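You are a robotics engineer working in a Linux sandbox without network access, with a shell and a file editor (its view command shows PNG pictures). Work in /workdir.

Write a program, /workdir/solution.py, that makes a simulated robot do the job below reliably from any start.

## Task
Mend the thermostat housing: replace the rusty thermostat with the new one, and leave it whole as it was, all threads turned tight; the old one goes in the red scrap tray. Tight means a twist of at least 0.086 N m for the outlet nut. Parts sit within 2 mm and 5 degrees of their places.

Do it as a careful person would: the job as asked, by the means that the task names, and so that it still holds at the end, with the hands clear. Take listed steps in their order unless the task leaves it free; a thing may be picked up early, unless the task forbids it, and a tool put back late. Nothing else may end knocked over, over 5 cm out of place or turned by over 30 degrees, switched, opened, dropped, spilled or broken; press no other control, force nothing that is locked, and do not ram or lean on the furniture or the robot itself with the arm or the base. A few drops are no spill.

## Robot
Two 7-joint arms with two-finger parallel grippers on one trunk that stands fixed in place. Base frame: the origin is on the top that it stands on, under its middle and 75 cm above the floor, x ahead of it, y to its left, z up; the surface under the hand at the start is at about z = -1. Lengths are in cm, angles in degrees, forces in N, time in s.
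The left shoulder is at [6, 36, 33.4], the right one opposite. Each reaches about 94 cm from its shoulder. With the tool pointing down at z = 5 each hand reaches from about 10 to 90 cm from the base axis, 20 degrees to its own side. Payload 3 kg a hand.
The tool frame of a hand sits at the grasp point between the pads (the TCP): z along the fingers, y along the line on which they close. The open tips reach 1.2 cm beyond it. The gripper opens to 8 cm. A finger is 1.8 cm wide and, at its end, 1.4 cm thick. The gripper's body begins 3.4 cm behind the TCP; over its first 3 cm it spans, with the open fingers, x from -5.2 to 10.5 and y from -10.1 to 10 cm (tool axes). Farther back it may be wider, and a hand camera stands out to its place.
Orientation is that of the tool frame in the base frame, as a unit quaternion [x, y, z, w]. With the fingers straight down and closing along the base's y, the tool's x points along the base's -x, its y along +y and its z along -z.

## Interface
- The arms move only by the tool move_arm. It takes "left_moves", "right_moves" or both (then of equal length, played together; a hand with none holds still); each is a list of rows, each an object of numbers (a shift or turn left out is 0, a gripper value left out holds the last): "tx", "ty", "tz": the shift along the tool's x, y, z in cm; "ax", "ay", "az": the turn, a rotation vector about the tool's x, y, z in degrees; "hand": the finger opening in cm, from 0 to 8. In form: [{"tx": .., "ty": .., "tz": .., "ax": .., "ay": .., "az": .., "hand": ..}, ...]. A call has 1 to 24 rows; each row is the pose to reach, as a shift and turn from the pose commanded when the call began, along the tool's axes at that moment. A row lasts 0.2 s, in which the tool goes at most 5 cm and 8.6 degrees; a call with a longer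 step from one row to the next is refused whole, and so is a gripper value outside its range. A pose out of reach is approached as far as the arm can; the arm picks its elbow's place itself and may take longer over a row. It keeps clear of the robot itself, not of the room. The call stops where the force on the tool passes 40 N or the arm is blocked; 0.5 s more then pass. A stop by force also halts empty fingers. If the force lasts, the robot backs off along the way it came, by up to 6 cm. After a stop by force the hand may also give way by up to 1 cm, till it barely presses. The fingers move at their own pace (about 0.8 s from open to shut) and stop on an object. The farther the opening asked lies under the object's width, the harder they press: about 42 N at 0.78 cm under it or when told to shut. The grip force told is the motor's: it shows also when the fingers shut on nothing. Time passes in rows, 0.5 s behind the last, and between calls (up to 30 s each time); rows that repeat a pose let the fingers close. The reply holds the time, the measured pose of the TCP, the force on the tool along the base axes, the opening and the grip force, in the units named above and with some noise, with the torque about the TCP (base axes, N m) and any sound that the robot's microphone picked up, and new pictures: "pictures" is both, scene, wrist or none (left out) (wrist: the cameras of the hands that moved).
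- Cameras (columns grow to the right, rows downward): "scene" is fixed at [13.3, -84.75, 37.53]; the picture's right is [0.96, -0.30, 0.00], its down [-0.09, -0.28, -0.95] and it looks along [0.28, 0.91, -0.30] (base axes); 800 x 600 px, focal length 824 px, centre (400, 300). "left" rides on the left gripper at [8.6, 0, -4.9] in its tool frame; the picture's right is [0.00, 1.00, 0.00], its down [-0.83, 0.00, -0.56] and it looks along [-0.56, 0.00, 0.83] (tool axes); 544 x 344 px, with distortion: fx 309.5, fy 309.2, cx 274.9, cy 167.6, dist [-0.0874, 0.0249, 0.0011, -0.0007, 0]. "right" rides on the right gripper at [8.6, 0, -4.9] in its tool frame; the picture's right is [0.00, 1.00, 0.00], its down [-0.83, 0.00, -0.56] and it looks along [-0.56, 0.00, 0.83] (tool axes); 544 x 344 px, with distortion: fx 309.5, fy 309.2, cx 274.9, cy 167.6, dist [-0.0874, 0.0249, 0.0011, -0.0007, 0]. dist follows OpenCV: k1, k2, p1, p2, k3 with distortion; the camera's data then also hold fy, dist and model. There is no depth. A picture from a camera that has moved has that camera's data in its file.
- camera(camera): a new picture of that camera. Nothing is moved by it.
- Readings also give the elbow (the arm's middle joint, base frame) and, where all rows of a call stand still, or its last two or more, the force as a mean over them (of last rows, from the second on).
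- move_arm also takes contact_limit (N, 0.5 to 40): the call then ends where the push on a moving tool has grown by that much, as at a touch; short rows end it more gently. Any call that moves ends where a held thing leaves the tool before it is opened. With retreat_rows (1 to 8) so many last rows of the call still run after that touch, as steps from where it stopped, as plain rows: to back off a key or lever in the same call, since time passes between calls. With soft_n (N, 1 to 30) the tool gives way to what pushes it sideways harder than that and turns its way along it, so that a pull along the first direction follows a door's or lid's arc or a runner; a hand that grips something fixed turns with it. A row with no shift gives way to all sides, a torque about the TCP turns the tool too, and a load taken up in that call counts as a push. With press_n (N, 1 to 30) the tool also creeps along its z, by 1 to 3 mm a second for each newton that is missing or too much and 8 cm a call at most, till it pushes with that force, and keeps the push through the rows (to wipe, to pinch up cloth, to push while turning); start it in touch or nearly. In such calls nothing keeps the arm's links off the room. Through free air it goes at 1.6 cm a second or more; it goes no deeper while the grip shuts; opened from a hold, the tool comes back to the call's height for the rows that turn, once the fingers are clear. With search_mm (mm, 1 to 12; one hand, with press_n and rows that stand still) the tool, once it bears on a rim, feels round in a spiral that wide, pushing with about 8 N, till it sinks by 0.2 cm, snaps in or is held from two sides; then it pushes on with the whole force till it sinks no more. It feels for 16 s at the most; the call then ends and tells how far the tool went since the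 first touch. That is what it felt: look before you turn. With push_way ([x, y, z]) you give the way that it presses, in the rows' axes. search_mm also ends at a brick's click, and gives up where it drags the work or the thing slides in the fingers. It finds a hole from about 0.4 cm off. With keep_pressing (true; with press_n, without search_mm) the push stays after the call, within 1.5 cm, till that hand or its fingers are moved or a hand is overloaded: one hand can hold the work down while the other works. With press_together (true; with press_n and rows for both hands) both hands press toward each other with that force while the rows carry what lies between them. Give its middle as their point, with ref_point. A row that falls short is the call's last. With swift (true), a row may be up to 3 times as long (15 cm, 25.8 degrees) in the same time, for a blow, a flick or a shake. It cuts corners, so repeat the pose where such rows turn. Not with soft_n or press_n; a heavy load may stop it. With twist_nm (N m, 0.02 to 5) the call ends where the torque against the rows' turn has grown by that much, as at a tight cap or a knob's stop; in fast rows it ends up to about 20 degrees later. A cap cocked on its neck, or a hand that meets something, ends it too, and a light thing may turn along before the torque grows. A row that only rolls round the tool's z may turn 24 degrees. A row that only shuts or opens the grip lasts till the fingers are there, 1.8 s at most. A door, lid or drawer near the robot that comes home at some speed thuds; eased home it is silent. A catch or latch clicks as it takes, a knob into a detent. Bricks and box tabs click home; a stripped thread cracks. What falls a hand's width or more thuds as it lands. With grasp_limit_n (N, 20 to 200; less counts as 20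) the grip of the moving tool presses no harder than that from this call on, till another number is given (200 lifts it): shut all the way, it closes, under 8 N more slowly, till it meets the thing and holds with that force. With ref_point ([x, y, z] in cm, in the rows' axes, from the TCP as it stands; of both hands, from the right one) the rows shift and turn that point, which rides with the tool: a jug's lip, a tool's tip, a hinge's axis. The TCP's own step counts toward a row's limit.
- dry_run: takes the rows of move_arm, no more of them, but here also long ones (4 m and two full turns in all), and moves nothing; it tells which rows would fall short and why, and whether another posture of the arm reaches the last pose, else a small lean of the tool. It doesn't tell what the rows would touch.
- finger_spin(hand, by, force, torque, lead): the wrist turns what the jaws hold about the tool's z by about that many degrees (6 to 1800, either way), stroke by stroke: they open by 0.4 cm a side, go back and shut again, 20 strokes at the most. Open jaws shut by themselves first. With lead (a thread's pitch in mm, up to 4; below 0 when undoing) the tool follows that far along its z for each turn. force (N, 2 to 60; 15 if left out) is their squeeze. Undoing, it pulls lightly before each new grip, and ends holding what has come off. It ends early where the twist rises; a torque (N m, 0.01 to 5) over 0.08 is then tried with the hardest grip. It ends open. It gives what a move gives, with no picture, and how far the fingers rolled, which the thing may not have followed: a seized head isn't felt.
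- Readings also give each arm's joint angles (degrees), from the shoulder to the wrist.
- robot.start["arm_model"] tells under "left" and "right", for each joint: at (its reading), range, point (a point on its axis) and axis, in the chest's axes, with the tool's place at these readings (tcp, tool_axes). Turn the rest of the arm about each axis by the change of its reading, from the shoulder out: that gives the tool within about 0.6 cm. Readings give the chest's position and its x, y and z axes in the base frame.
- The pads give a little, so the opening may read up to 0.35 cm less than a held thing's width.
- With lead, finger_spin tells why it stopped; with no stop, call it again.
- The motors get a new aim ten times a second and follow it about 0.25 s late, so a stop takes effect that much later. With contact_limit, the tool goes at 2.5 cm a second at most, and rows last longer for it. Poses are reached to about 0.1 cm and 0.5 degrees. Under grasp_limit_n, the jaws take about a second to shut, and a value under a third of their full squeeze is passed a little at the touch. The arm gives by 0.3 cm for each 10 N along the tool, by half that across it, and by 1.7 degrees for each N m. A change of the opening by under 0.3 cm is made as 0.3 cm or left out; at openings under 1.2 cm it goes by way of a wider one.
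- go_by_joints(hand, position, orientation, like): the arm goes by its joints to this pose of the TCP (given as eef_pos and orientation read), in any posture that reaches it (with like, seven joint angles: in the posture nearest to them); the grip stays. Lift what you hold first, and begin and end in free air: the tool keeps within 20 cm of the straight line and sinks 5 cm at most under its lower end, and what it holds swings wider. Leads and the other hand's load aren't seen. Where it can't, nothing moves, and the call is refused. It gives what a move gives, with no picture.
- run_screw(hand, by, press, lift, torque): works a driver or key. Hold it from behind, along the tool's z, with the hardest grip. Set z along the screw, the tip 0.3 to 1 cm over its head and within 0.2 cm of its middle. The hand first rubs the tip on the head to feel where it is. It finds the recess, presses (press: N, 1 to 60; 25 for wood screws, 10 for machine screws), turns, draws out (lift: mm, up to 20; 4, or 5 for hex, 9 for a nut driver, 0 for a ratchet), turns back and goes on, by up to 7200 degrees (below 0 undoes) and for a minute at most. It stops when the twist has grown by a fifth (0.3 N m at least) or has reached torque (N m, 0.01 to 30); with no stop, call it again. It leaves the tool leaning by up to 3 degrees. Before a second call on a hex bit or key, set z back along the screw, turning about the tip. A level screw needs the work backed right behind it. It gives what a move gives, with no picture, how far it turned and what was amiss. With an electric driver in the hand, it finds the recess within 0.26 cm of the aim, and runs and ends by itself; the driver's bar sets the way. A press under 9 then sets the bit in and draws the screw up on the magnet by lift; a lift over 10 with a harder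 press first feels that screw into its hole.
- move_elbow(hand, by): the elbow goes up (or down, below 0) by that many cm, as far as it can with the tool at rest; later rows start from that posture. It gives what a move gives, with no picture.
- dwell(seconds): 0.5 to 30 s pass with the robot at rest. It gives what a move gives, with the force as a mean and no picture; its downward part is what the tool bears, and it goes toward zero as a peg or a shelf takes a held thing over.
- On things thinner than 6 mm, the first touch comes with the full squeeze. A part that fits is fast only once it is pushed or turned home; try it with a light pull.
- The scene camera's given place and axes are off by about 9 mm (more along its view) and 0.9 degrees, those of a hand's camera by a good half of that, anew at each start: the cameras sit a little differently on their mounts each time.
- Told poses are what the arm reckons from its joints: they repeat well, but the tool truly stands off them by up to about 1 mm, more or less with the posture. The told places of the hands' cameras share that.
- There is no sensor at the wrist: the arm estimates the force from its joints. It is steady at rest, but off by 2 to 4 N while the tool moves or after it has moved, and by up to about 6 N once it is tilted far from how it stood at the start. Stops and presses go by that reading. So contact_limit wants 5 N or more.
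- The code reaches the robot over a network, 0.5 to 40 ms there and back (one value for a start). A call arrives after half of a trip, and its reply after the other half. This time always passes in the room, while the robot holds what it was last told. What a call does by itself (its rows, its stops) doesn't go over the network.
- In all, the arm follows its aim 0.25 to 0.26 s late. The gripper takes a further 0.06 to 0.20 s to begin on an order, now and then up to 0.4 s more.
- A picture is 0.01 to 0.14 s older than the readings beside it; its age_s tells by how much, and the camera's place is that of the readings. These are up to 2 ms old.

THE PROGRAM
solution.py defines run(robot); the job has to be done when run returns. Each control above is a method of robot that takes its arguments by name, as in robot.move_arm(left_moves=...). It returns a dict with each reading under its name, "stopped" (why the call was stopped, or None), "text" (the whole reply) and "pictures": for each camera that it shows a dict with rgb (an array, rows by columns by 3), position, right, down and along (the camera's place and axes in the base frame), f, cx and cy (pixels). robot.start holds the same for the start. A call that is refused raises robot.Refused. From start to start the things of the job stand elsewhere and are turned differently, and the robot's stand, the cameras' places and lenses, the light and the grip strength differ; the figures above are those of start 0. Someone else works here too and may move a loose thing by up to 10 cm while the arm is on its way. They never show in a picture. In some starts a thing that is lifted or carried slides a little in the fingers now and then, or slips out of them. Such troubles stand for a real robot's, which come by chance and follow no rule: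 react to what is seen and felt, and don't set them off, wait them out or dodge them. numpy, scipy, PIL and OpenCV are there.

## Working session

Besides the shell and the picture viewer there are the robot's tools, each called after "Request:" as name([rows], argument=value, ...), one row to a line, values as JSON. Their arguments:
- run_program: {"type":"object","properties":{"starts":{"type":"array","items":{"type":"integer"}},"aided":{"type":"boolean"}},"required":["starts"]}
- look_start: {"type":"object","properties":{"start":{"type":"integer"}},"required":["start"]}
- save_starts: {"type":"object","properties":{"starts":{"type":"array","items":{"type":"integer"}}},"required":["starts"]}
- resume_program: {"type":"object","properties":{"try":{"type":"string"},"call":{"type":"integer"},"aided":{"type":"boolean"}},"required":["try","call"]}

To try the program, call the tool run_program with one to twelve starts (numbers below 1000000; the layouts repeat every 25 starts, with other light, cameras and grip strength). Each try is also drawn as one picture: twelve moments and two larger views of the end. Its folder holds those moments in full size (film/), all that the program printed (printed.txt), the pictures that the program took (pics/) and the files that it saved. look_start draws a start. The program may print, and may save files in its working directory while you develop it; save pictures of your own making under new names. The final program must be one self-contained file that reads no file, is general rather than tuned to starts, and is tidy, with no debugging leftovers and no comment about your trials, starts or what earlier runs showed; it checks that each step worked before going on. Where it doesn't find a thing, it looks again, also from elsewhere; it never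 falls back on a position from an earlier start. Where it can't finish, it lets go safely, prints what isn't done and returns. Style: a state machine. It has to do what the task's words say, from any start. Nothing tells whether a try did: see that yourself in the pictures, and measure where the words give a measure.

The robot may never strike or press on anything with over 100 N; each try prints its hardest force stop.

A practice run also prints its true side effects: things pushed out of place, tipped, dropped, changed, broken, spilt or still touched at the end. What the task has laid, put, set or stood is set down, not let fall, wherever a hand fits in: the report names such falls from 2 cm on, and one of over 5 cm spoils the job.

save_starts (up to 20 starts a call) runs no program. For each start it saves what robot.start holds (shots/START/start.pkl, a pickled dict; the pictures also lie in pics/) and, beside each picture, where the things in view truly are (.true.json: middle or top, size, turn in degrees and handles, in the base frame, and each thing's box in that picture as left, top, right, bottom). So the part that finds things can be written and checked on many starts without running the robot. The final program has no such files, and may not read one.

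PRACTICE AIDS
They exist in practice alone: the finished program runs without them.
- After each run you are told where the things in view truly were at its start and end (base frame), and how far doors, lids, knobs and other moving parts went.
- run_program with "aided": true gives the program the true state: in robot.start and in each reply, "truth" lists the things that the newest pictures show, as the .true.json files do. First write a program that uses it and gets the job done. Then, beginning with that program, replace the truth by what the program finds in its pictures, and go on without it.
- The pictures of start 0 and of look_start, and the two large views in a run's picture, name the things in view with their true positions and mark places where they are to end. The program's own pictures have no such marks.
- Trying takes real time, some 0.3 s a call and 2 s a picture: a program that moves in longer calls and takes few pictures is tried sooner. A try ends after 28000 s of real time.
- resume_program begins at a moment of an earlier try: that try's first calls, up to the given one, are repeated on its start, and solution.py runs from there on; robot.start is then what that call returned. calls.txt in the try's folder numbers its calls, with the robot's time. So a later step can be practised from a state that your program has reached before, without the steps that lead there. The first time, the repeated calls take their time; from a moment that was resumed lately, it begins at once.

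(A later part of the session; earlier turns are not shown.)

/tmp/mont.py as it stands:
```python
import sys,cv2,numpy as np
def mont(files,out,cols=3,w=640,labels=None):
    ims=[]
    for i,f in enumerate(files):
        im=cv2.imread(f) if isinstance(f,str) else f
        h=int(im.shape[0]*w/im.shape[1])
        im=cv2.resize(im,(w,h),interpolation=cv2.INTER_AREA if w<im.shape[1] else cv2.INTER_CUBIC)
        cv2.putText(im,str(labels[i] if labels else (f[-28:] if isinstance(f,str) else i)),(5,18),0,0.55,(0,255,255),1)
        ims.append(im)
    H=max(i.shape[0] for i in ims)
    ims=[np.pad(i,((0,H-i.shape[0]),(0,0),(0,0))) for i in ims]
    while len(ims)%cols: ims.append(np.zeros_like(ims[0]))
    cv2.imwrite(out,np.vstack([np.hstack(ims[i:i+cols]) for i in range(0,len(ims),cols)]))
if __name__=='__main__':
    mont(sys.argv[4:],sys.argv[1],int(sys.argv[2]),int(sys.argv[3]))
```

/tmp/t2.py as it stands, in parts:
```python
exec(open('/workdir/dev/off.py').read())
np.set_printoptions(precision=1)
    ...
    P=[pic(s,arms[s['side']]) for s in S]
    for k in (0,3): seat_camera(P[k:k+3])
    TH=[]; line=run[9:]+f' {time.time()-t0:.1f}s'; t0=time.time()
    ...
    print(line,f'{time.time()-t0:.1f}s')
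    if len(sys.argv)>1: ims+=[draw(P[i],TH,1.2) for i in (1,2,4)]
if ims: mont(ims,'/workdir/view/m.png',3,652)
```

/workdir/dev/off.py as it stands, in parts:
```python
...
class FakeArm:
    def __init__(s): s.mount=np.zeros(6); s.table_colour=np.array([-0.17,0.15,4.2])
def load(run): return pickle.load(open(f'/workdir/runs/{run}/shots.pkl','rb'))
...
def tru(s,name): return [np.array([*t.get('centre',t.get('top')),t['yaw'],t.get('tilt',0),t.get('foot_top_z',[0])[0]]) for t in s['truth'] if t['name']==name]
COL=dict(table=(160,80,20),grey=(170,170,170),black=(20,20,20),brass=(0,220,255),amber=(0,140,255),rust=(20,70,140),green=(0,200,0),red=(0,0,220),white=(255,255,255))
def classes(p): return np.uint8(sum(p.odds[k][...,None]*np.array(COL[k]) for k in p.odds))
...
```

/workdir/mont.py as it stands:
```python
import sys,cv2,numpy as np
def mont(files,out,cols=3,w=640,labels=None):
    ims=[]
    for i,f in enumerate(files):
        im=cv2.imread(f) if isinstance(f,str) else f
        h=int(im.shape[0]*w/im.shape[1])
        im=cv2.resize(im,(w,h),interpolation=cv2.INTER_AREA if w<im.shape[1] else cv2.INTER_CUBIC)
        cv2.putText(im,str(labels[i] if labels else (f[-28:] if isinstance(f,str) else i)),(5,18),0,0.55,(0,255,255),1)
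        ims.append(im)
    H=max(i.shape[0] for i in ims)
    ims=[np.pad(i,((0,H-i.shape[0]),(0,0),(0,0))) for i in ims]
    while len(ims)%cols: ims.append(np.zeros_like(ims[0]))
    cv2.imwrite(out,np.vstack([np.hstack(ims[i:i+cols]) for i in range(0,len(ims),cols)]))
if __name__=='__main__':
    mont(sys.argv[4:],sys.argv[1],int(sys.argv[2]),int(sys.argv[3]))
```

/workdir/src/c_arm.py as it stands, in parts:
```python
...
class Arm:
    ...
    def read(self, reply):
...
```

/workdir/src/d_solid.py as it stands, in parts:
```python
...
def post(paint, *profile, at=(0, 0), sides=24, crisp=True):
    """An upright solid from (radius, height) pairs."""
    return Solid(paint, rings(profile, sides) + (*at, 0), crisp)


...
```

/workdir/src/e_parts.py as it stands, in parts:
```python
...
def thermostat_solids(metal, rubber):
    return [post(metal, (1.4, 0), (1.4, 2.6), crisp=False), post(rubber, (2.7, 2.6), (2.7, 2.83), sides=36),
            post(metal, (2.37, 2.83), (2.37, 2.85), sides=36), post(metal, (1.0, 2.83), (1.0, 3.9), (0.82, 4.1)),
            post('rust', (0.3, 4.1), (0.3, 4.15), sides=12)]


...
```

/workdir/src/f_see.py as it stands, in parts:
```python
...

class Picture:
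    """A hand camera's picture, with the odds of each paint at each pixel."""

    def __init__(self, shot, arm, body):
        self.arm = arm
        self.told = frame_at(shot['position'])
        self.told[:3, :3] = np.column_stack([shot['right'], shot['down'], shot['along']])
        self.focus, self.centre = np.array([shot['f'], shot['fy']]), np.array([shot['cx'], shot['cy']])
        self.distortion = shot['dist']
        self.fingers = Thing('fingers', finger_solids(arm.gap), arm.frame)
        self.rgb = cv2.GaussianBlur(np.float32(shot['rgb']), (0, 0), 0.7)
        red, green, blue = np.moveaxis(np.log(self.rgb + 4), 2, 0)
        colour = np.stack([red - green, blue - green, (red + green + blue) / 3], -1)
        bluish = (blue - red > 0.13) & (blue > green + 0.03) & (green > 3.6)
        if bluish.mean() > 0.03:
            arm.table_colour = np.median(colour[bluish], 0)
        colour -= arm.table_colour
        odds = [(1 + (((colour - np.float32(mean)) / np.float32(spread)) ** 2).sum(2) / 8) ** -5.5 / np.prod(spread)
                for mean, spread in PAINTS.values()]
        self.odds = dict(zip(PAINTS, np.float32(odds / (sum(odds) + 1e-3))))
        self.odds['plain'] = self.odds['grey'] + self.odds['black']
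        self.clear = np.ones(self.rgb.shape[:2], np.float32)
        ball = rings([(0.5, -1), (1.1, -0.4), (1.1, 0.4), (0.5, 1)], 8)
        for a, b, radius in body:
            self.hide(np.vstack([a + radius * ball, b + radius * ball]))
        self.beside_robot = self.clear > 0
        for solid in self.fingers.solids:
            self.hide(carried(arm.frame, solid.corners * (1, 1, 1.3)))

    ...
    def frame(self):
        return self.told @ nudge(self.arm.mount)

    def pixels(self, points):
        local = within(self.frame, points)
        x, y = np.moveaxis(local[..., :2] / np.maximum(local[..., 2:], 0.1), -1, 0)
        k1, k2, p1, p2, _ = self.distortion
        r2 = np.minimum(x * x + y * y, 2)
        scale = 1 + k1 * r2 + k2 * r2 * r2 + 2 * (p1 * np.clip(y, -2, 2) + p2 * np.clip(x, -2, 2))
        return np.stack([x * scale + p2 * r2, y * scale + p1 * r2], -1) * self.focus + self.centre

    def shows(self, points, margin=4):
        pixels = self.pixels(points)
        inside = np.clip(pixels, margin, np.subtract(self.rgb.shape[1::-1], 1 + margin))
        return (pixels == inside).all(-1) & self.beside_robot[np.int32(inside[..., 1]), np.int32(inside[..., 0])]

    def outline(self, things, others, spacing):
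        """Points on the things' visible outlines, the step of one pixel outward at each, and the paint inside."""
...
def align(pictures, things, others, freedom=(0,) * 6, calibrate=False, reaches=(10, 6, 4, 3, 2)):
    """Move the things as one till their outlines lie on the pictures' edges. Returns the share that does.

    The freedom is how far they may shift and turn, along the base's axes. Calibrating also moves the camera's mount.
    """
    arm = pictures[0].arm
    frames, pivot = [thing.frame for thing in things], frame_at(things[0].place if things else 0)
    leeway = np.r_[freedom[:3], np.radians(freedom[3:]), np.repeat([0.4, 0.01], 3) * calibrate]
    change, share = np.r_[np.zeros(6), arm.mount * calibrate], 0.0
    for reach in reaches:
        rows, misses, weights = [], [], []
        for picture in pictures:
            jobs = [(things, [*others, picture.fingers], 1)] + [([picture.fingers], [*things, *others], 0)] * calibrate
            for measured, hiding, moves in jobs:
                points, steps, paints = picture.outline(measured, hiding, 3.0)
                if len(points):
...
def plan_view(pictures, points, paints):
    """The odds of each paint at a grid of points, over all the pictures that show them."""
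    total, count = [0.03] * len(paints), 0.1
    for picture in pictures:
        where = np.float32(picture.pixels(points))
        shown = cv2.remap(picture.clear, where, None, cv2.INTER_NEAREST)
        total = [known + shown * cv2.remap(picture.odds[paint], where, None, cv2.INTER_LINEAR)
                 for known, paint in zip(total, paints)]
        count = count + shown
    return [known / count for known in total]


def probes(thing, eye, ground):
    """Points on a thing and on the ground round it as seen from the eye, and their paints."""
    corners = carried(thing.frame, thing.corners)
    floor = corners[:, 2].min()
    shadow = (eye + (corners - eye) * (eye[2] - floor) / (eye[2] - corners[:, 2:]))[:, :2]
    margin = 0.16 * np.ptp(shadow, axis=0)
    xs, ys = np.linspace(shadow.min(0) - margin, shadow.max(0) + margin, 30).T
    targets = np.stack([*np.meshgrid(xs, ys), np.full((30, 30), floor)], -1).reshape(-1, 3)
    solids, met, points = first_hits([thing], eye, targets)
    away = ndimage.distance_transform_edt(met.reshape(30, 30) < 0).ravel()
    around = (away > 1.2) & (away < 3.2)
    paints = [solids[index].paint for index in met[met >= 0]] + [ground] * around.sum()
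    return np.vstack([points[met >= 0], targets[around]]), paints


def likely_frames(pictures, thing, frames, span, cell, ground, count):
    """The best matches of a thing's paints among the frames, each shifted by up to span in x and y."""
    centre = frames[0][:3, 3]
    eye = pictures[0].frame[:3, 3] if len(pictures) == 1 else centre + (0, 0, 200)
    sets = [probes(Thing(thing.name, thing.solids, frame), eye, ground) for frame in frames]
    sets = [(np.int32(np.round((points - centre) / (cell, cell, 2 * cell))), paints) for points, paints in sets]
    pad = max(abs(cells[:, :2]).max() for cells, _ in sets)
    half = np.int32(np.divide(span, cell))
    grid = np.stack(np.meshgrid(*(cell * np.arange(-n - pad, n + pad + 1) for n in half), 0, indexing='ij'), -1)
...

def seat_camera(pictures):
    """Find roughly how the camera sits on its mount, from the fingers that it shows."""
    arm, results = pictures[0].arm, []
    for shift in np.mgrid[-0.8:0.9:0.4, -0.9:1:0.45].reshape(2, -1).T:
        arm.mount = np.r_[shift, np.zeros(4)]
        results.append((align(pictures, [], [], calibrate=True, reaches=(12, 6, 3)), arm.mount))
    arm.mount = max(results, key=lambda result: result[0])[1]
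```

View /workdir/view/m.png

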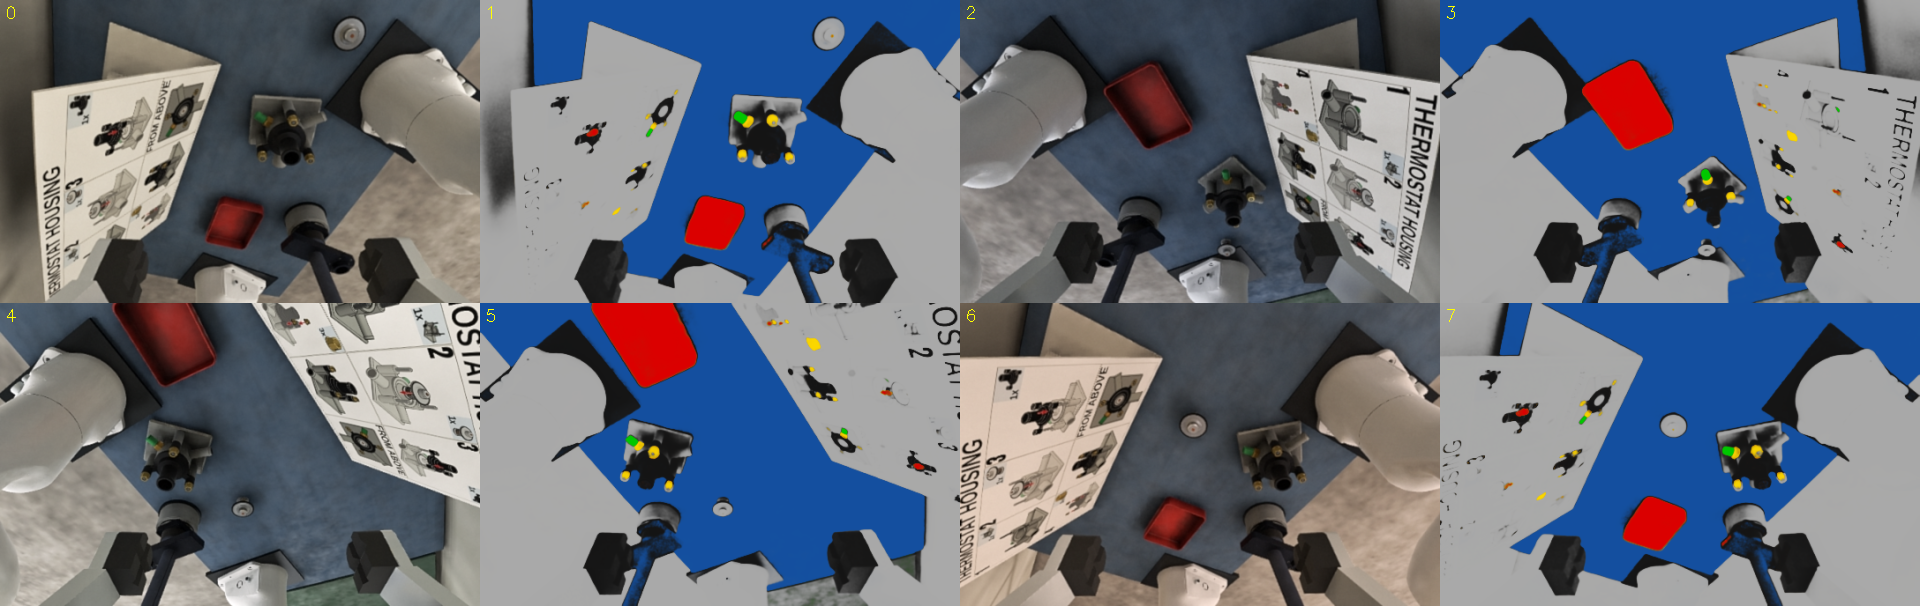

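```bash
cd /workdir; python - <<'E'
s=open('src/f_see.py').read()
s=s.replace("""        bluish = (blue - red > 0.13) & (blue > green + 0.03) & (green > 3.6)
        if bluish.mean() > 0.03:
""","""        known = arm.table_colour
        blueness = np.percentile((blue - red)[green > 3.5], 88) if known is None else known[1] - known[0]
        bluish = (blue - red > blueness - 0.15) & (green > 3.5)
        if known is None or bluish.mean() > 0.03:
""")
s=s.replace("[0.03] * len(paints), 0.1","[0.015] * len(paints), 0.1")
open('src/f_see.py','w').write(s)
s=open('src/e_parts.py').read()
s=s.replace("""(0.82, 4.1)),
            post('rust', (0.3, 4.1), (0.3, 4.15), sides=12)]""","(0.82, 4.1))]")
open('src/e_parts.py','w').write(s)
s=open('dev/off.py').read()
s=s.replace("s.table_colour=np.array([-0.17,0.15,4.2])","s.table_colour=None").replace("white=(255,255,255)","plain=(0,0,0)")
open('dev/off.py','w').write(s)
E
export OMP_NUM_THREADS=1 OPENBLAS_NUM_THREADS=1; python /tmp/t2.py;  sed -i 's/TH,1.2) for i in (1,2,4)/TH,1.7) for i in (1,4)/; s/,3,652/,2,924/' /tmp/t2.py; python /tmp/t2.py 24 38 >/dev/null; python - <<'E'
import pickle
for st in (24,38,4):
    S=pickle.load(open(f'/workdir/runs/019_start{st}/shots.pkl','rb'))
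    print({k:v for k,v in S[2]['pic'].items() if k not in('rgb','right','down','along','position')})
E
```

```text
1 1.3s |t 0.40#0/0.00 e0.2,0 |n 0.62#1/0.15 e0.1,7 |r 0.63#1/0.32 e0.1,0 |l 0.47#0/0.25 e0.2,1 1.6s
13 1.3s |t 0.36#0/0.00 e0.3,-0 |n 0.43#0/0.13 e0.8,-59 |r 0.53#0/0.29 e0.1,-0 |l 0.35#0/0.06 [-10.    3.3] 180 1.5s
15 1.2s |t 0.36#0/0.00 e0.2,0 |n 0.57#7/0.17 e0.3,-31 |r 0.54#0/0.22 e0.2,-0 |l 0.35#1/0.21 e0.0,-0 1.5s
21 1.2s |t 0.41#0/0.00 e0.3,1 |n 0.18#7/0.16 e10.2,33 |r 0.64#0/0.31 e0.3,-1 |l 0.37#0/0.22 e0.8,-1 1.7s
22 1.2s |t 0.31#0/0.04 e0.3,-0 |n 0.13#7/0.12 e40.3,-20 |r 0.69#0/0.28 e0.5,0 |l 0.42#0/0.18 [33.2 -3.6] 9 1.8s
23 1.2s |t 0.46#0/0.00 e0.2,0 |n 0.48#0/0.15 e0.9,57 |r 0.68#1/0.45 e0.1,-0 |l 0.50#2/0.06 [-12.8  -8.8] 174 1.7s
24 1.3s |t 0.14#0/0.03 e0.8,1 |n 0.19#3/0.16 e25.4,3 |r 0.27#0/0.18 e0.6,-4 |l 0.22#0/0.11 [36.6  0.7] -11 1.7s
3 1.8s |t 0.30#0/0.00 e0.4,-0 |n 0.17#0/0.17 e23.3,3 |r 0.51#0/0.28 e0.4,-3 |l 0.34#0/0.11 e0.2,-0 1.6s
38 1.2s |t 0.15#0/0.00 e0.1,0 |n 0.18#3/0.18 e37.1,-59 |r 0.37#0/0.19 e0.3,-4 |l 0.25#0/0.09 [39.5 -2. ] 1 1.5s
4 1.2s |t 0.44#0/0.00 e0.3,1 |n 0.59#0/0.10 e0.2,73 |r 0.59#0/0.25 e0.4,0 |l 0.42#0/0.21 e0.3,0 1.7s
57 1.2s |t 0.37#0/0.00 e0.1,0 |n 0.46#0/0.11 e0.5,80 |r 0.53#0/0.27 e0.4,-1 |l 0.17#3/0.10 [-10.8   4.2] 178 1.5s
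7 1.1s |t 0.01#4/0.01 e156.3,24 |n 0.12#3/0.11 e82.4,80 |r 0.01#6/0.00 e119.7,37 |l 0.10#1/0.08 [ 23.  -13.9] -6 2.0s
{'f': 309.5, 'cx': 274.9, 'cy': 167.6, 'fy': 309.2, 'dist': array([-0.0874,  0.0249,  0.0011, -0.0007,  0.    ]), 'model': 'radial', 'age_s': 0.028}
{'f': 309.5, 'cx': 274.9, 'cy': 167.6, 'fy': 309.2, 'dist': array([-0.0874,  0.0249,  0.0011, -0.0007,  0.    ]), 'model': 'radial', 'age_s': 0.04}
{'f': 309.5, 'cx': 274.9, 'cy': 167.6, 'fy': 309.2, 'dist': array([-0.0874,  0.0249,  0.0011, -0.0007,  0.    ]), 'model': 'radial', 'age_s': 0.048}
```

View /workdir/view/m.png

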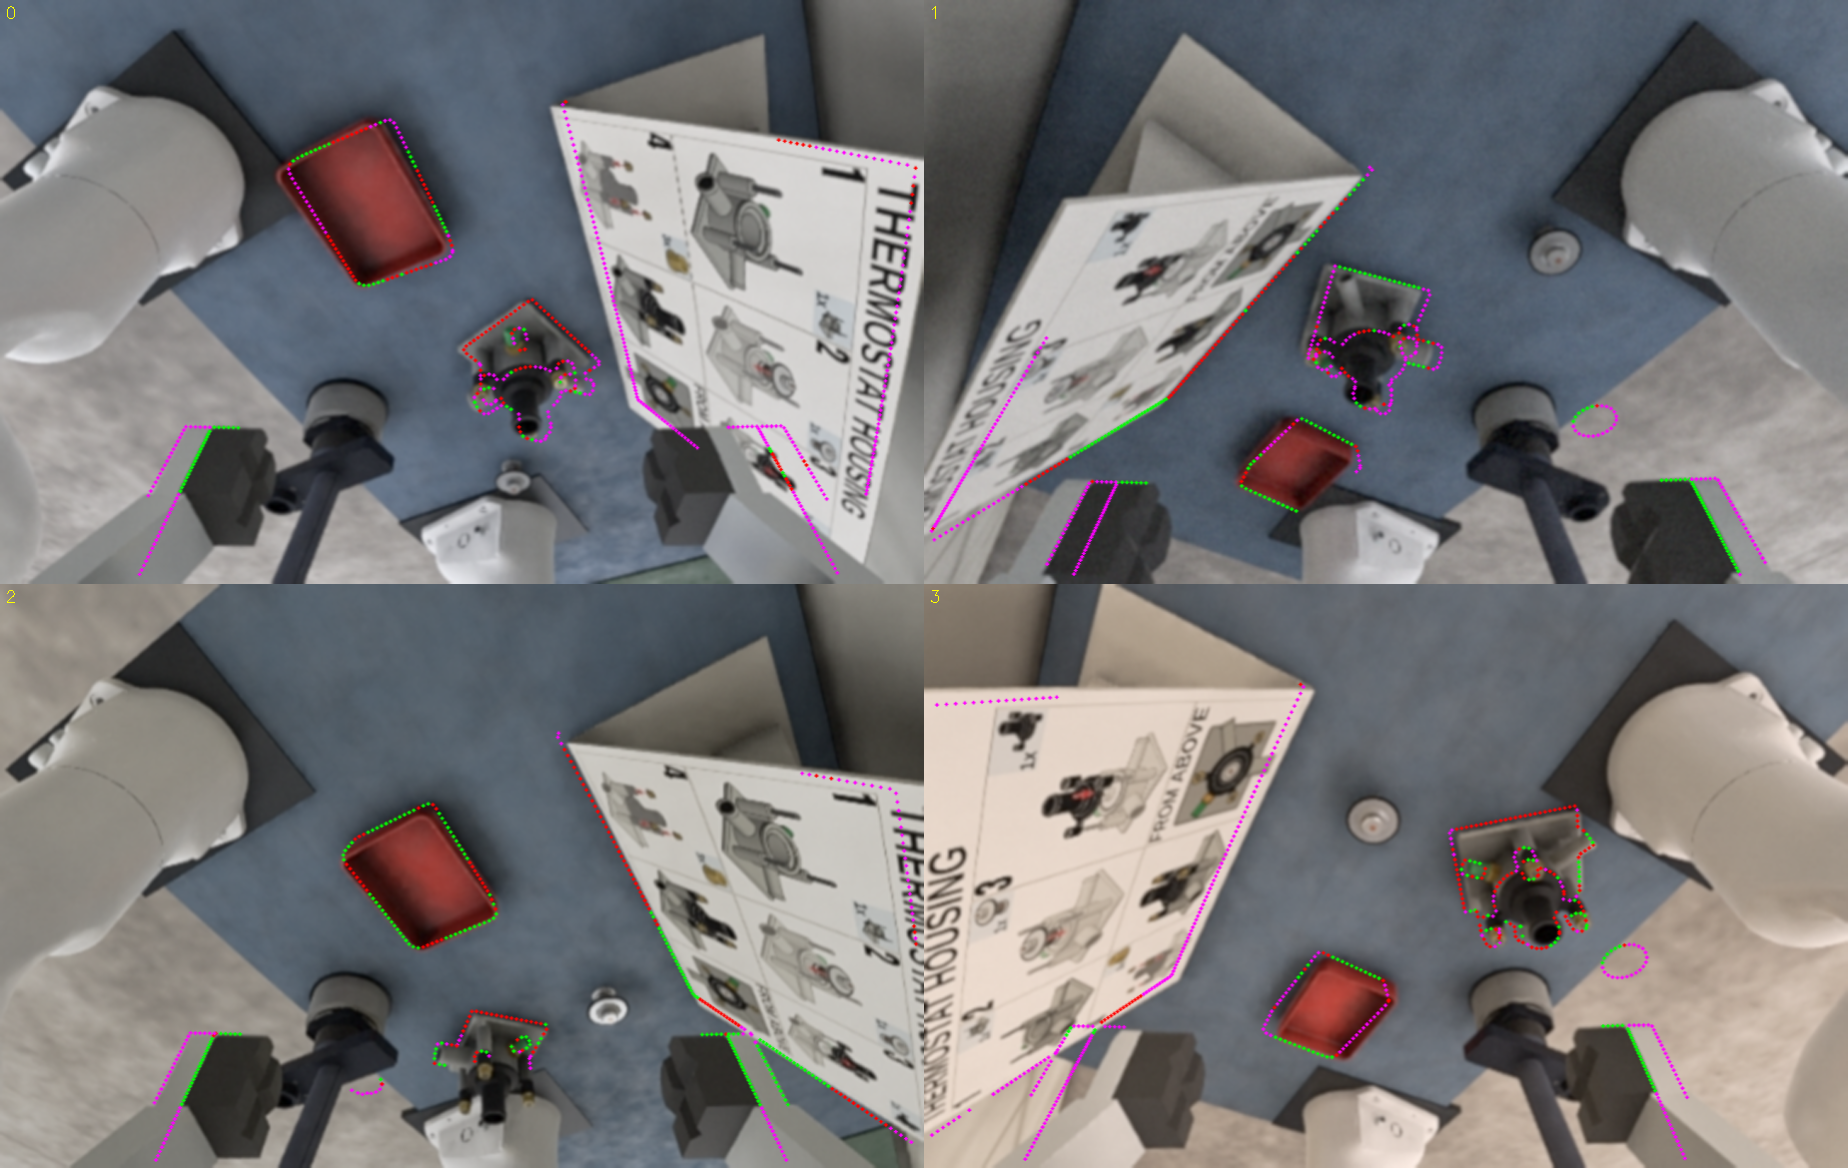

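```bash
cd /workdir; python - <<'E'
s=open('src/f_see.py').read()
old=s[s.index("    away = ndimage.distance_transform_edt"):s.index("def likely_frames")]
s=s.replace(old,'''    away, nearest = ndimage.distance_transform_edt(met.reshape(30, 30) < 0, return_indices=True)
    heights = points.reshape(30, 30, 3)[tuple(nearest)].reshape(-1, 3)[:, 2:]
    keep = (away.ravel() < 3.2) & (away.ravel() != 1)
    points = eye + (targets - eye) * (eye[2] - heights) / (eye[2] - floor)
    return points[keep], [solids[index].paint if index >= 0 else ground for index in met[keep]]


''')
old=s[s.index("def seat_camera"):]
s=s.replace(old,'''def seat_camera(pictures):
    """Find roughly how the camera sits on its mount, from the fingers that it shows."""
    arm, fingers = pictures[0].arm, pictures[0].fingers
    shifts = np.mgrid[-1.4:1.5:0.1, -1.4:1.5:0.1, -2.4:2.5:0.15].reshape(3, -1).T
    points, steps, paints = pictures[0].outline([fingers], [], 12)
    scores = np.zeros(len(shifts))
    for point, step, paint in zip(points, steps, paints):
        moved = point - shifts @ pictures[0].frame[:3, :3].T
        where = np.float32(pictures[0].pixels(np.stack([moved - 3 * step, moved + 3 * step])))
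        for picture in pictures:
            inside, outside = cv2.remap(picture.odds[paint], where, None, cv2.INTER_LINEAR, None, cv2.BORDER_REPLICATE)
            scores += inside * (1.2 - outside)
    arm.mount = np.r_[arm.mount[:3] + shifts[scores.argmax()], np.zeros(3)]
    return align(pictures, [], [], calibrate=True, reaches=(8, 5, 3))
''')
s=s.replace("np.repeat([0.4, 0.01], 3) * calibrate","MOUNT_LEEWAY * calibrate")
s=s.replace("\n\n\nclass Picture:","\nMOUNT_LEEWAY = np.array([0.4, 0.4, 0.8, 0.008, 0.008, 0.008])\n\n\nclass Picture:")
open('src/f_see.py','w').write(s)
E
sed -i 's/for k in (0,3): seat_camera(P\[k:k+3\])/print([(round(seat_camera(P[k:k+3]),2),P[k].arm.mount[:3]) for k in (0,3)])/' /tmp/t2.py
export OMP_NUM_THREADS=1 OPENBLAS_NUM_THREADS=1; python /tmp/t2.py | sed 's/np.float64//g; s/array//g'
```

```text
[((0.48), ([-0.2,  0.3, -0. ])), ((0.59), ([ 0.3, -0.6,  0.5]))]
1 0.6s |t 0.42#0/0.00 e0.1,0 |n 0.55#0/0.15 e0.1,4 |r 0.66#0/0.32 e0.1,0 |l 0.47#0/0.26 e0.1,1 1.6s
[((0.59), ([ 0.3, -0.7,  0.3])), ((0.47), ([-0.1,  0.2, -0.4]))]
13 0.6s |t 0.38#0/0.00 e0.2,-1 |n 0.46#0/0.11 e0.7,-59 |r 0.61#0/0.30 e0.2,-1 |l 0.11#11/0.11 [37.3 -6.4] -0 1.6s
[((0.63), ([ 0.4, -0.3,  0.3])), ((0.6), ([-0.1, -0.5,  0.3]))]
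15 0.5s |t 0.40#0/0.00 e0.2,0 |n 0.63#0/0.12 e0.3,-31 |r 0.58#0/0.27 e0.1,-0 |l 0.38#0/0.15 e0.1,-0 1.6s
[((0.55), ([-0.1,  0.1, -0.2])), ((0.35), ([-0.4, -0.1, -1. ]))]
21 0.5s |t 0.47#0/0.00 e0.3,0 |n 0.55#0/0.15 e0.3,33 |r 0.67#0/0.30 e0.3,-1 |l 0.40#0/0.12 e0.8,-0 1.6s
[((0.44), ([0.2, 0.7, 0.1])), ((0.48), ([-0.4, -0.1,  0.1]))]
22 0.5s |t 0.30#0/0.05 e0.4,-0 |n 0.50#0/0.16 e0.5,-22 |r 0.72#0/0.27 e0.5,0 |l 0.36#0/0.22 [33.1 -3.5] 9 1.8s
[((0.57), ([ 0.4, -0.2,  0.2])), ((0.45), ([0.2, 0.3, 0.1]))]
23 0.5s |t 0.47#0/0.00 e0.2,0 |n 0.48#0/0.05 e0.9,58 |r 0.71#0/0.33 e0.2,-0 |l 0.45#11/0.14 [-12.6  -8.6] 174 1.7s
[((0.4), ([ 0.2,  0.3, -1. ])), ((0.56), ([ 0. , -0.2,  0.9]))]
24 0.5s |t 0.37#0/0.00 e0.4,1 |n 0.39#0/0.15 e0.6,3 |r 0.57#0/0.21 e0.2,-0 |l 0.39#0/0.21 [36.6  1.9] -11 1.6s
[((0.53), ([-0.2,  0.1, -0.8])), ((0.57), ([ 0.1, -0.5,  0.9]))]
3 0.5s |t 0.34#0/0.00 e0.4,-1 |n 0.49#0/0.13 e0.4,3 |r 0.54#0/0.26 e0.6,-1 |l 0.42#0/0.07 e0.2,0 1.5s
[((0.55), ([-0.1, -0. , -0.6])), ((0.48), ([ 0.2, -0.2, -1.3]))]
38 0.5s |t 0.37#0/0.00 e0.1,-0 |n 0.52#0/0.17 e0.2,-55 |r 0.65#0/0.27 e0.1,0 |l 0.34#0/0.10 [39.4 -2.9] 1 1.6s
[((0.59), ([0. , 0.1, 0.2])), ((0.47), ([ 0.8, -0.4, -0.2]))]
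4 0.5s |t 0.44#0/0.00 e0.2,1 |n 0.59#0/0.14 e0.1,76 |r 0.70#0/0.26 e0.3,0 |l 0.36#0/0.25 e0.3,0 1.6s
[((0.49), ([-0.3,  0.7, -0.5])), ((0.61), ([ 0.2, -0.5,  0.3]))]
57 0.5s |t 0.37#0/0.00 e0.1,0 |n 0.44#0/0.08 e0.5,79 |r 0.55#2/0.17 e0.5,-1 |l 0.11#0/0.05 [ 31.9 -14. ] -7 1.6s
[((0.09), ([ 0. , -1.1, -1.7])), ((0.05), ([ 1.3, -1.1, -0.7]))]
7 0.5s |t 0.05#7/0.00 e154.2,-58 |n 0.10#1/0.07 e82.3,80 |r 0.01#6/0.01 e102.1,48 |l 0.08#1/0.06 [ 22.3 -15.3] -2 2.0s
```

```bash
cd /workdir; ls runs/016_start0; sed -n '14,48p' runs/016_start0/printed.txt | cut -c1-190; cat dev/e11.py | head -40; grep -n "press" runs/016_start0/calls.txt | head -3; tail -3 runs/016_start0/calls.txt | cut -c1-600
```

```text
calls.txt
film
film.png
pics
printed.txt
shots.pkl
solution.py
1 6 [ 18.49  -2.04   7.76 -84.32  -0.16] [-1.3  2.7 13.4] 0.11 [  18.6   -2.1    6.8 -114.     0. ] [ 20.8  -6.6   3.2 -85.    0. ] 0
pressed t 653.0 [ 18.49  -2.03   7.77 -24.24  -0.22] gap 1.26 20.4 F [-0.1  3.1 13.4] -0.01 
2 1 [ 18.49  -2.03   7.76 -34.44  -0.25] [-1.7  2.8 12.4] 0.06 [  18.5   -2.1    6.8 -124.     0. ] [ 20.8  -6.6   3.2 -85.    0. ] 0
2 2 [ 18.49  -2.03   7.76 -44.16  -0.36] [-1.8  3.1 13.1] -0.07 [  18.5   -2.1    6.8 -134.     0. ] [ 20.8  -6.6   3.2 -85.    0. ] 0
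2 3 [ 18.48  -2.04   7.75 -54.26  -0.1 ] [-0.3  5.3 13.8] 0.07 [  18.5   -2.1    6.8 -144.     0. ] [ 20.8  -6.6   3.2 -85.    0. ] 0
2 4 [ 18.48  -2.04   7.75 -64.27  -0.07] [-0.8  2.9 12.9] 0.02 [  18.5   -2.1    6.8 -154.     0. ] [ 20.8  -6.6   3.2 -85.    0. ] 0
2 5 [ 18.5   -2.06   7.74 -74.4    0.09] [-0.8  4.5 12.9] 0.05 [  18.5   -2.1    6.8 -164.     0. ] [ 20.8  -6.6   3.2 -85.    0. ] 0
2 6 [ 18.5   -2.07   7.71 -84.32   0.  ] [-2.5  3.1 12.9] 0.09 [  18.5   -2.1    6.8 -174.     0. ] [ 20.8  -6.7   3.2 -85.    0. ] 0
pressed t 661.2 [ 18.54  -2.02   7.77 -24.37   0.  ] gap 1.26 20.7 F [-1.   3.  13.3] 0.04 
3 1 [ 18.55  -2.03   7.74 -33.97  -0.14] [-1.1  3.2 11.7] 0.21 [ 18.6  -2.    6.8 179.    0. ] [ 20.8  -6.6   3.2 -85.    0. ] 0
3 2 [ 18.6   -2.07   7.67 -44.31  -0.11] [2.3 1.8 8.3] 0.0 [ 18.6  -2.    6.8 178.    0. ] [ 20.8  -6.6   3.2 -85.    0. ] 0
3 3 [ 18.57  -2.1    7.6  -54.16  -0.26] [-1.7  1.7 10. ] 0.15 [ 18.6  -2.    6.8 178.    0. ] [ 20.8  -6.6   3.2 -85.    0. ] 0
3 4 [ 18.56  -2.12   7.59 -64.27   0.02] [-1.1  1.6  9.4] 0.06 [ 18.6  -2.    6.8 178.    0. ] [ 20.8  -6.6   3.2 -85.    0. ] 0
3 5 [ 18.57  -2.15   7.61 -74.31  -0.34] [-1.2 -0.8  8.6] 0.15 [ 18.6  -2.    6.8 178.    0. ] [ 20.8  -6.6   3.2 -85.    0. ] 0
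3 6 [ 18.53  -2.18   7.58 -84.41  -0.25] [ 1.8 -1.5  7.9] 0.05 [ 18.6  -2.    6.8 178.    0. ] [ 20.8  -6.6   3.2 -85.    0. ] 0
pressed t 670.5 [ 18.51  -2.02   7.76 -24.82  -0.22] gap 1.32 18.1 F [-1.2  3.  12.5] 0.03 
4 1 [ 18.55  -2.07   7.65 -34.3   -0.29] [-0.8  2.5  9.3] 0.25 [ 18.4  -2.    6.8 179.    0. ] [ 20.8  -6.5   3.2 -84.    0. ] 0
4 2 [ 18.56  -2.14   7.58 -44.05  -0.26] [-1.5 -0.8  8.5] 0.21 [ 18.4  -2.    6.8 179.    0. ] [ 20.8  -6.5   3.2 -84.    0. ] 0
4 3 [ 18.52  -2.16   7.58 -54.51  -0.1 ] [-0.4  1.5  9.3] 0.23 [ 18.4  -2.    6.8 179.    0. ] [ 20.8  -6.5   3.2 -84.    0. ] 0
4 4 [ 18.51  -2.21   7.61 -64.17  -0.32] [-2.2 -1.6  8.4] 0.13 [ 18.4  -2.    6.8 179.    0. ] [ 20.8  -6.5   3.2 -84.    0. ] 0
4 5 [ 18.52  -2.24   7.61 -74.47  -0.34] [-0.2 -2.1  6.3] 0.12 [ 18.5  -2.    6.8 179.    0. ] [ 20.8  -6.5   3.2 -84.    0. ] 0
4 6 [ 18.47  -2.18   7.6  -84.41  -0.16] [-2.2 -2.9  9. ] 0.04 [ 18.5  -1.9   6.8 179.    0. ] [ 20.8  -6.5   3.2 -84.    0. ] 0
pressed t 679.3 [ 18.51  -2.04   7.77 -24.49   0.02] gap 1.32 18.3 F [-1.3  1.7 12.6] -0.01 
5 1 [ 18.52  -2.06   7.66 -34.08  -0.11] [-1.2  2.5  9.7] 0.25 [ 18.4  -2.    6.8 180.    0. ] [ 20.8  -6.5   3.2 -83.    0. ] 0
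5 2 [ 18.52  -2.13   7.62 -44.16  -0.15] [-2.4  0.6  7.4] 0.2 [ 18.4  -2.    6.8 180.    0. ] [ 20.9  -6.5   3.2 -83.    0. ] 0
5 3 [ 18.53  -2.18   7.6  -54.26  -0.41] [-0.6 -3.6  6.8] 0.17 [ 18.4  -2.    6.8 180.    0. ] [ 20.9  -6.5   3.2 -83.    0. ] 0
5 4 [ 18.49  -2.15   7.6  -64.58  -0.06] [-2.9 -2.1  8. ] 0.16 [ 18.4  -2.    6.8 180.    0. ] [ 20.9  -6.5   3.2 -83.    0. ] 0
5 5 [ 18.47  -2.2    7.58 -74.47  -0.41] [-4.1 -3.2  8.2] 0.1 [ 18.4  -2.    6.8 179.    0. ] [ 20.9  -6.5   3.2 -83.    0. ] 0
5 6 [ 18.45  -2.24   7.57 -84.81  -0.08] [-2.2 -2.8  8.3] 0.01 [ 18.5  -1.9   6.8 179.    0. ] [ 20.9  -6.5   3.2 -83.    0. ] 0
pressed t 688.2 [ 18.51  -2.04   7.72 -24.6   -0.02] gap 1.3 19.4 F [-0.7  3.5 12.6] -0.09 
6 1 [ 18.53  -2.08   7.66 -34.08  -0.04] [-0.7  2.1  8.1] 0.26 [  18.4   -2.     6.8 -179.     0. ] [ 20.9  -6.5   3.2 -82.    0. ] 0
6 2 [ 18.58  -2.15   7.62 -44.05  -0.3 ] [ 0.4 -1.5  6.7] 0.23 [  18.4   -2.     6.8 -179.     0. ] [ 20.9  -6.5   3.2 -82.    0. ] 0
6 3 [ 18.58  -2.15   7.59 -54.41  -0.31] [-2.3 -0.8  7.3] 0.18 [  18.5   -2.     6.8 -180.     0. ] [ 20.9  -6.5   3.2 -82.    0. ] 0
6 4 [ 18.55  -2.22   7.62 -64.42  -0.51] [-3.  -4.1  7.7] 0.1 [  18.5   -2.     6.8 -180.     0. ] [ 20.9  -6.5   3.2 -82.    0. ] 0
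6 5 [ 18.5   -2.22   7.61 -74.4   -0.09] [-4.5 -1.3  8.8] 0.04 [  18.5   -2.     6.8 -180.     0. ] [ 21.   -6.5   3.2 -82.    0. ] 0
def run(robot):
    L = Arm(robot, 'left'); z0 = -1.0; R = Arm(robot, 'right')
    H = lambda: true(L.reply, 'thermostat housing')[0]
    def centre():
        hs = H()
        return hs[:2] + (turn_z(hs[3] + 86) @ [0.6, 0.47, 0])[:2], hs[3]
    def brief(tag, *a): print(tag, L.measured(), L.force, L.gap, *a)
    L.move([22, -12, 12, -70, 0]); snap(L, 'open')
    c = np.array([21.36, -6.17])
    L.move([*c, 10, -114, 0], opening=3.6)
    L.feel([*c, 5.9, -114, 0], step=0.4); L.jaws(0)
    L.move(raised(L.pose, 7.0), step=0.7)
    L.move([18.5, 8, 13, -90, 0]); L.move([18.5, 8, 5, -90, 0])
    L.feel([18.5, 8, 3.3, -90, 0], step=0.1); L.jaws(5)
    L.move(raised(L.pose, 8))
    L.move([*c, 12, -160, 0], [22.6, -26.7, 12, -160, 0], [22.6, -26.7, 6, -160, 0], opening=3.6)
    L.feel([22.6, -26.7, 3.7, -160, 0], step=0.4); L.jaws(0); brief('new')
    L.move([22.6, -26.7, 13, -160, 0], [*c, 13, -114, 0]); snap(L, 'heldnew')
    for d in ((0, 0), (0.05, 0), (-0.05, 0), (0, 0.07), (0, -0.07), (-0.12, 0), (0, 0.15), (0.2, 0)):
        L.move(np.array([*(c + d), 7.2, -114, 0]), step=1)
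        L.feel([*(c + d), 5.0, -114, 0], step=0.15); brief(d, true(L.reply, 'new thermostat'), H())
        if d != (0.2, 0): L.move(raised(L.pose, 1.2))
    L.jaws(2.8); brief('released', true(L.reply, 'new thermostat'), H()); snap(L, 'released')
    L.move([*c, 5.9, -114, 0]); L.jaws(0); L.jaws(2.8); brief('again', true(L.reply, 'new thermostat'), H())
    L.move([*c, 13, -114, 0], [33, -30, 13, -90, 0], [33, -30, 8, -90, 0], opening=5)
    L.feel([33, -30, 3.8, -90, 0], step=0.5); L.jaws(0); brief('outlet')
    L.move([33, -30, 13, -90, 0]); p = np.array([21.24, -6.21, 12.6, -115.8, 0]); L.move(p); snap(L, 'heldoutlet')
    for d in ((0, 0, 0), (0.07, 0, 0), (-0.07, 0, 0), (0, 0.12, 0), (0, -0.12, 0), (0, 0, 1.5), (0, 0, -1.5), (0.2, 0, 0), (0, 0, 0)):
        q = p + [d[0], d[1], 0, d[2], 0]; L.move(q)
        L.feel(raised(q, -4.3), step=0.25); brief(d, true(L.reply, 'water outlet'), H())
        L.move(q, step=1)
    L.feel(raised(q, -4.3), step=0.25); L.jaws(5)
    L.move(raised(L.pose, 4), [27.05, -20, 13, -105, 0], [27.05, -20, 3, -105, 0]); L.jaws(2.4)
    L.feel([27.05, -20, 0.55, -105, 0]); L.jaws(0); brief('nut')
    L.move([27.05, -20, 12.5, -105, 0])
    c, hy = centre()
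    n = c + 5 * heading(hy + 90 + 120)
    L.move([*n, 12.5, -24, 0]); L.settle(np.array([*n, 9.4, -24, 0])); snap(L, 'heldnut')
    nut = lambda: (min(true(L.reply, 'outlet nut'), key=lambda t: np.linalg.norm(t[:2] - n[:2])), H())
    for d in ((0, 0), (0.07, 0), (-0.07, 0), (0, 0.12), (0, -0.12), (0.18, 0), (-0.18, 0), (0, 0.27), (0, -0.4), (0.15, 0)):
409 746.2 s move_arm
410 746.9 s move_arm
411 747.6 s move_arm
```

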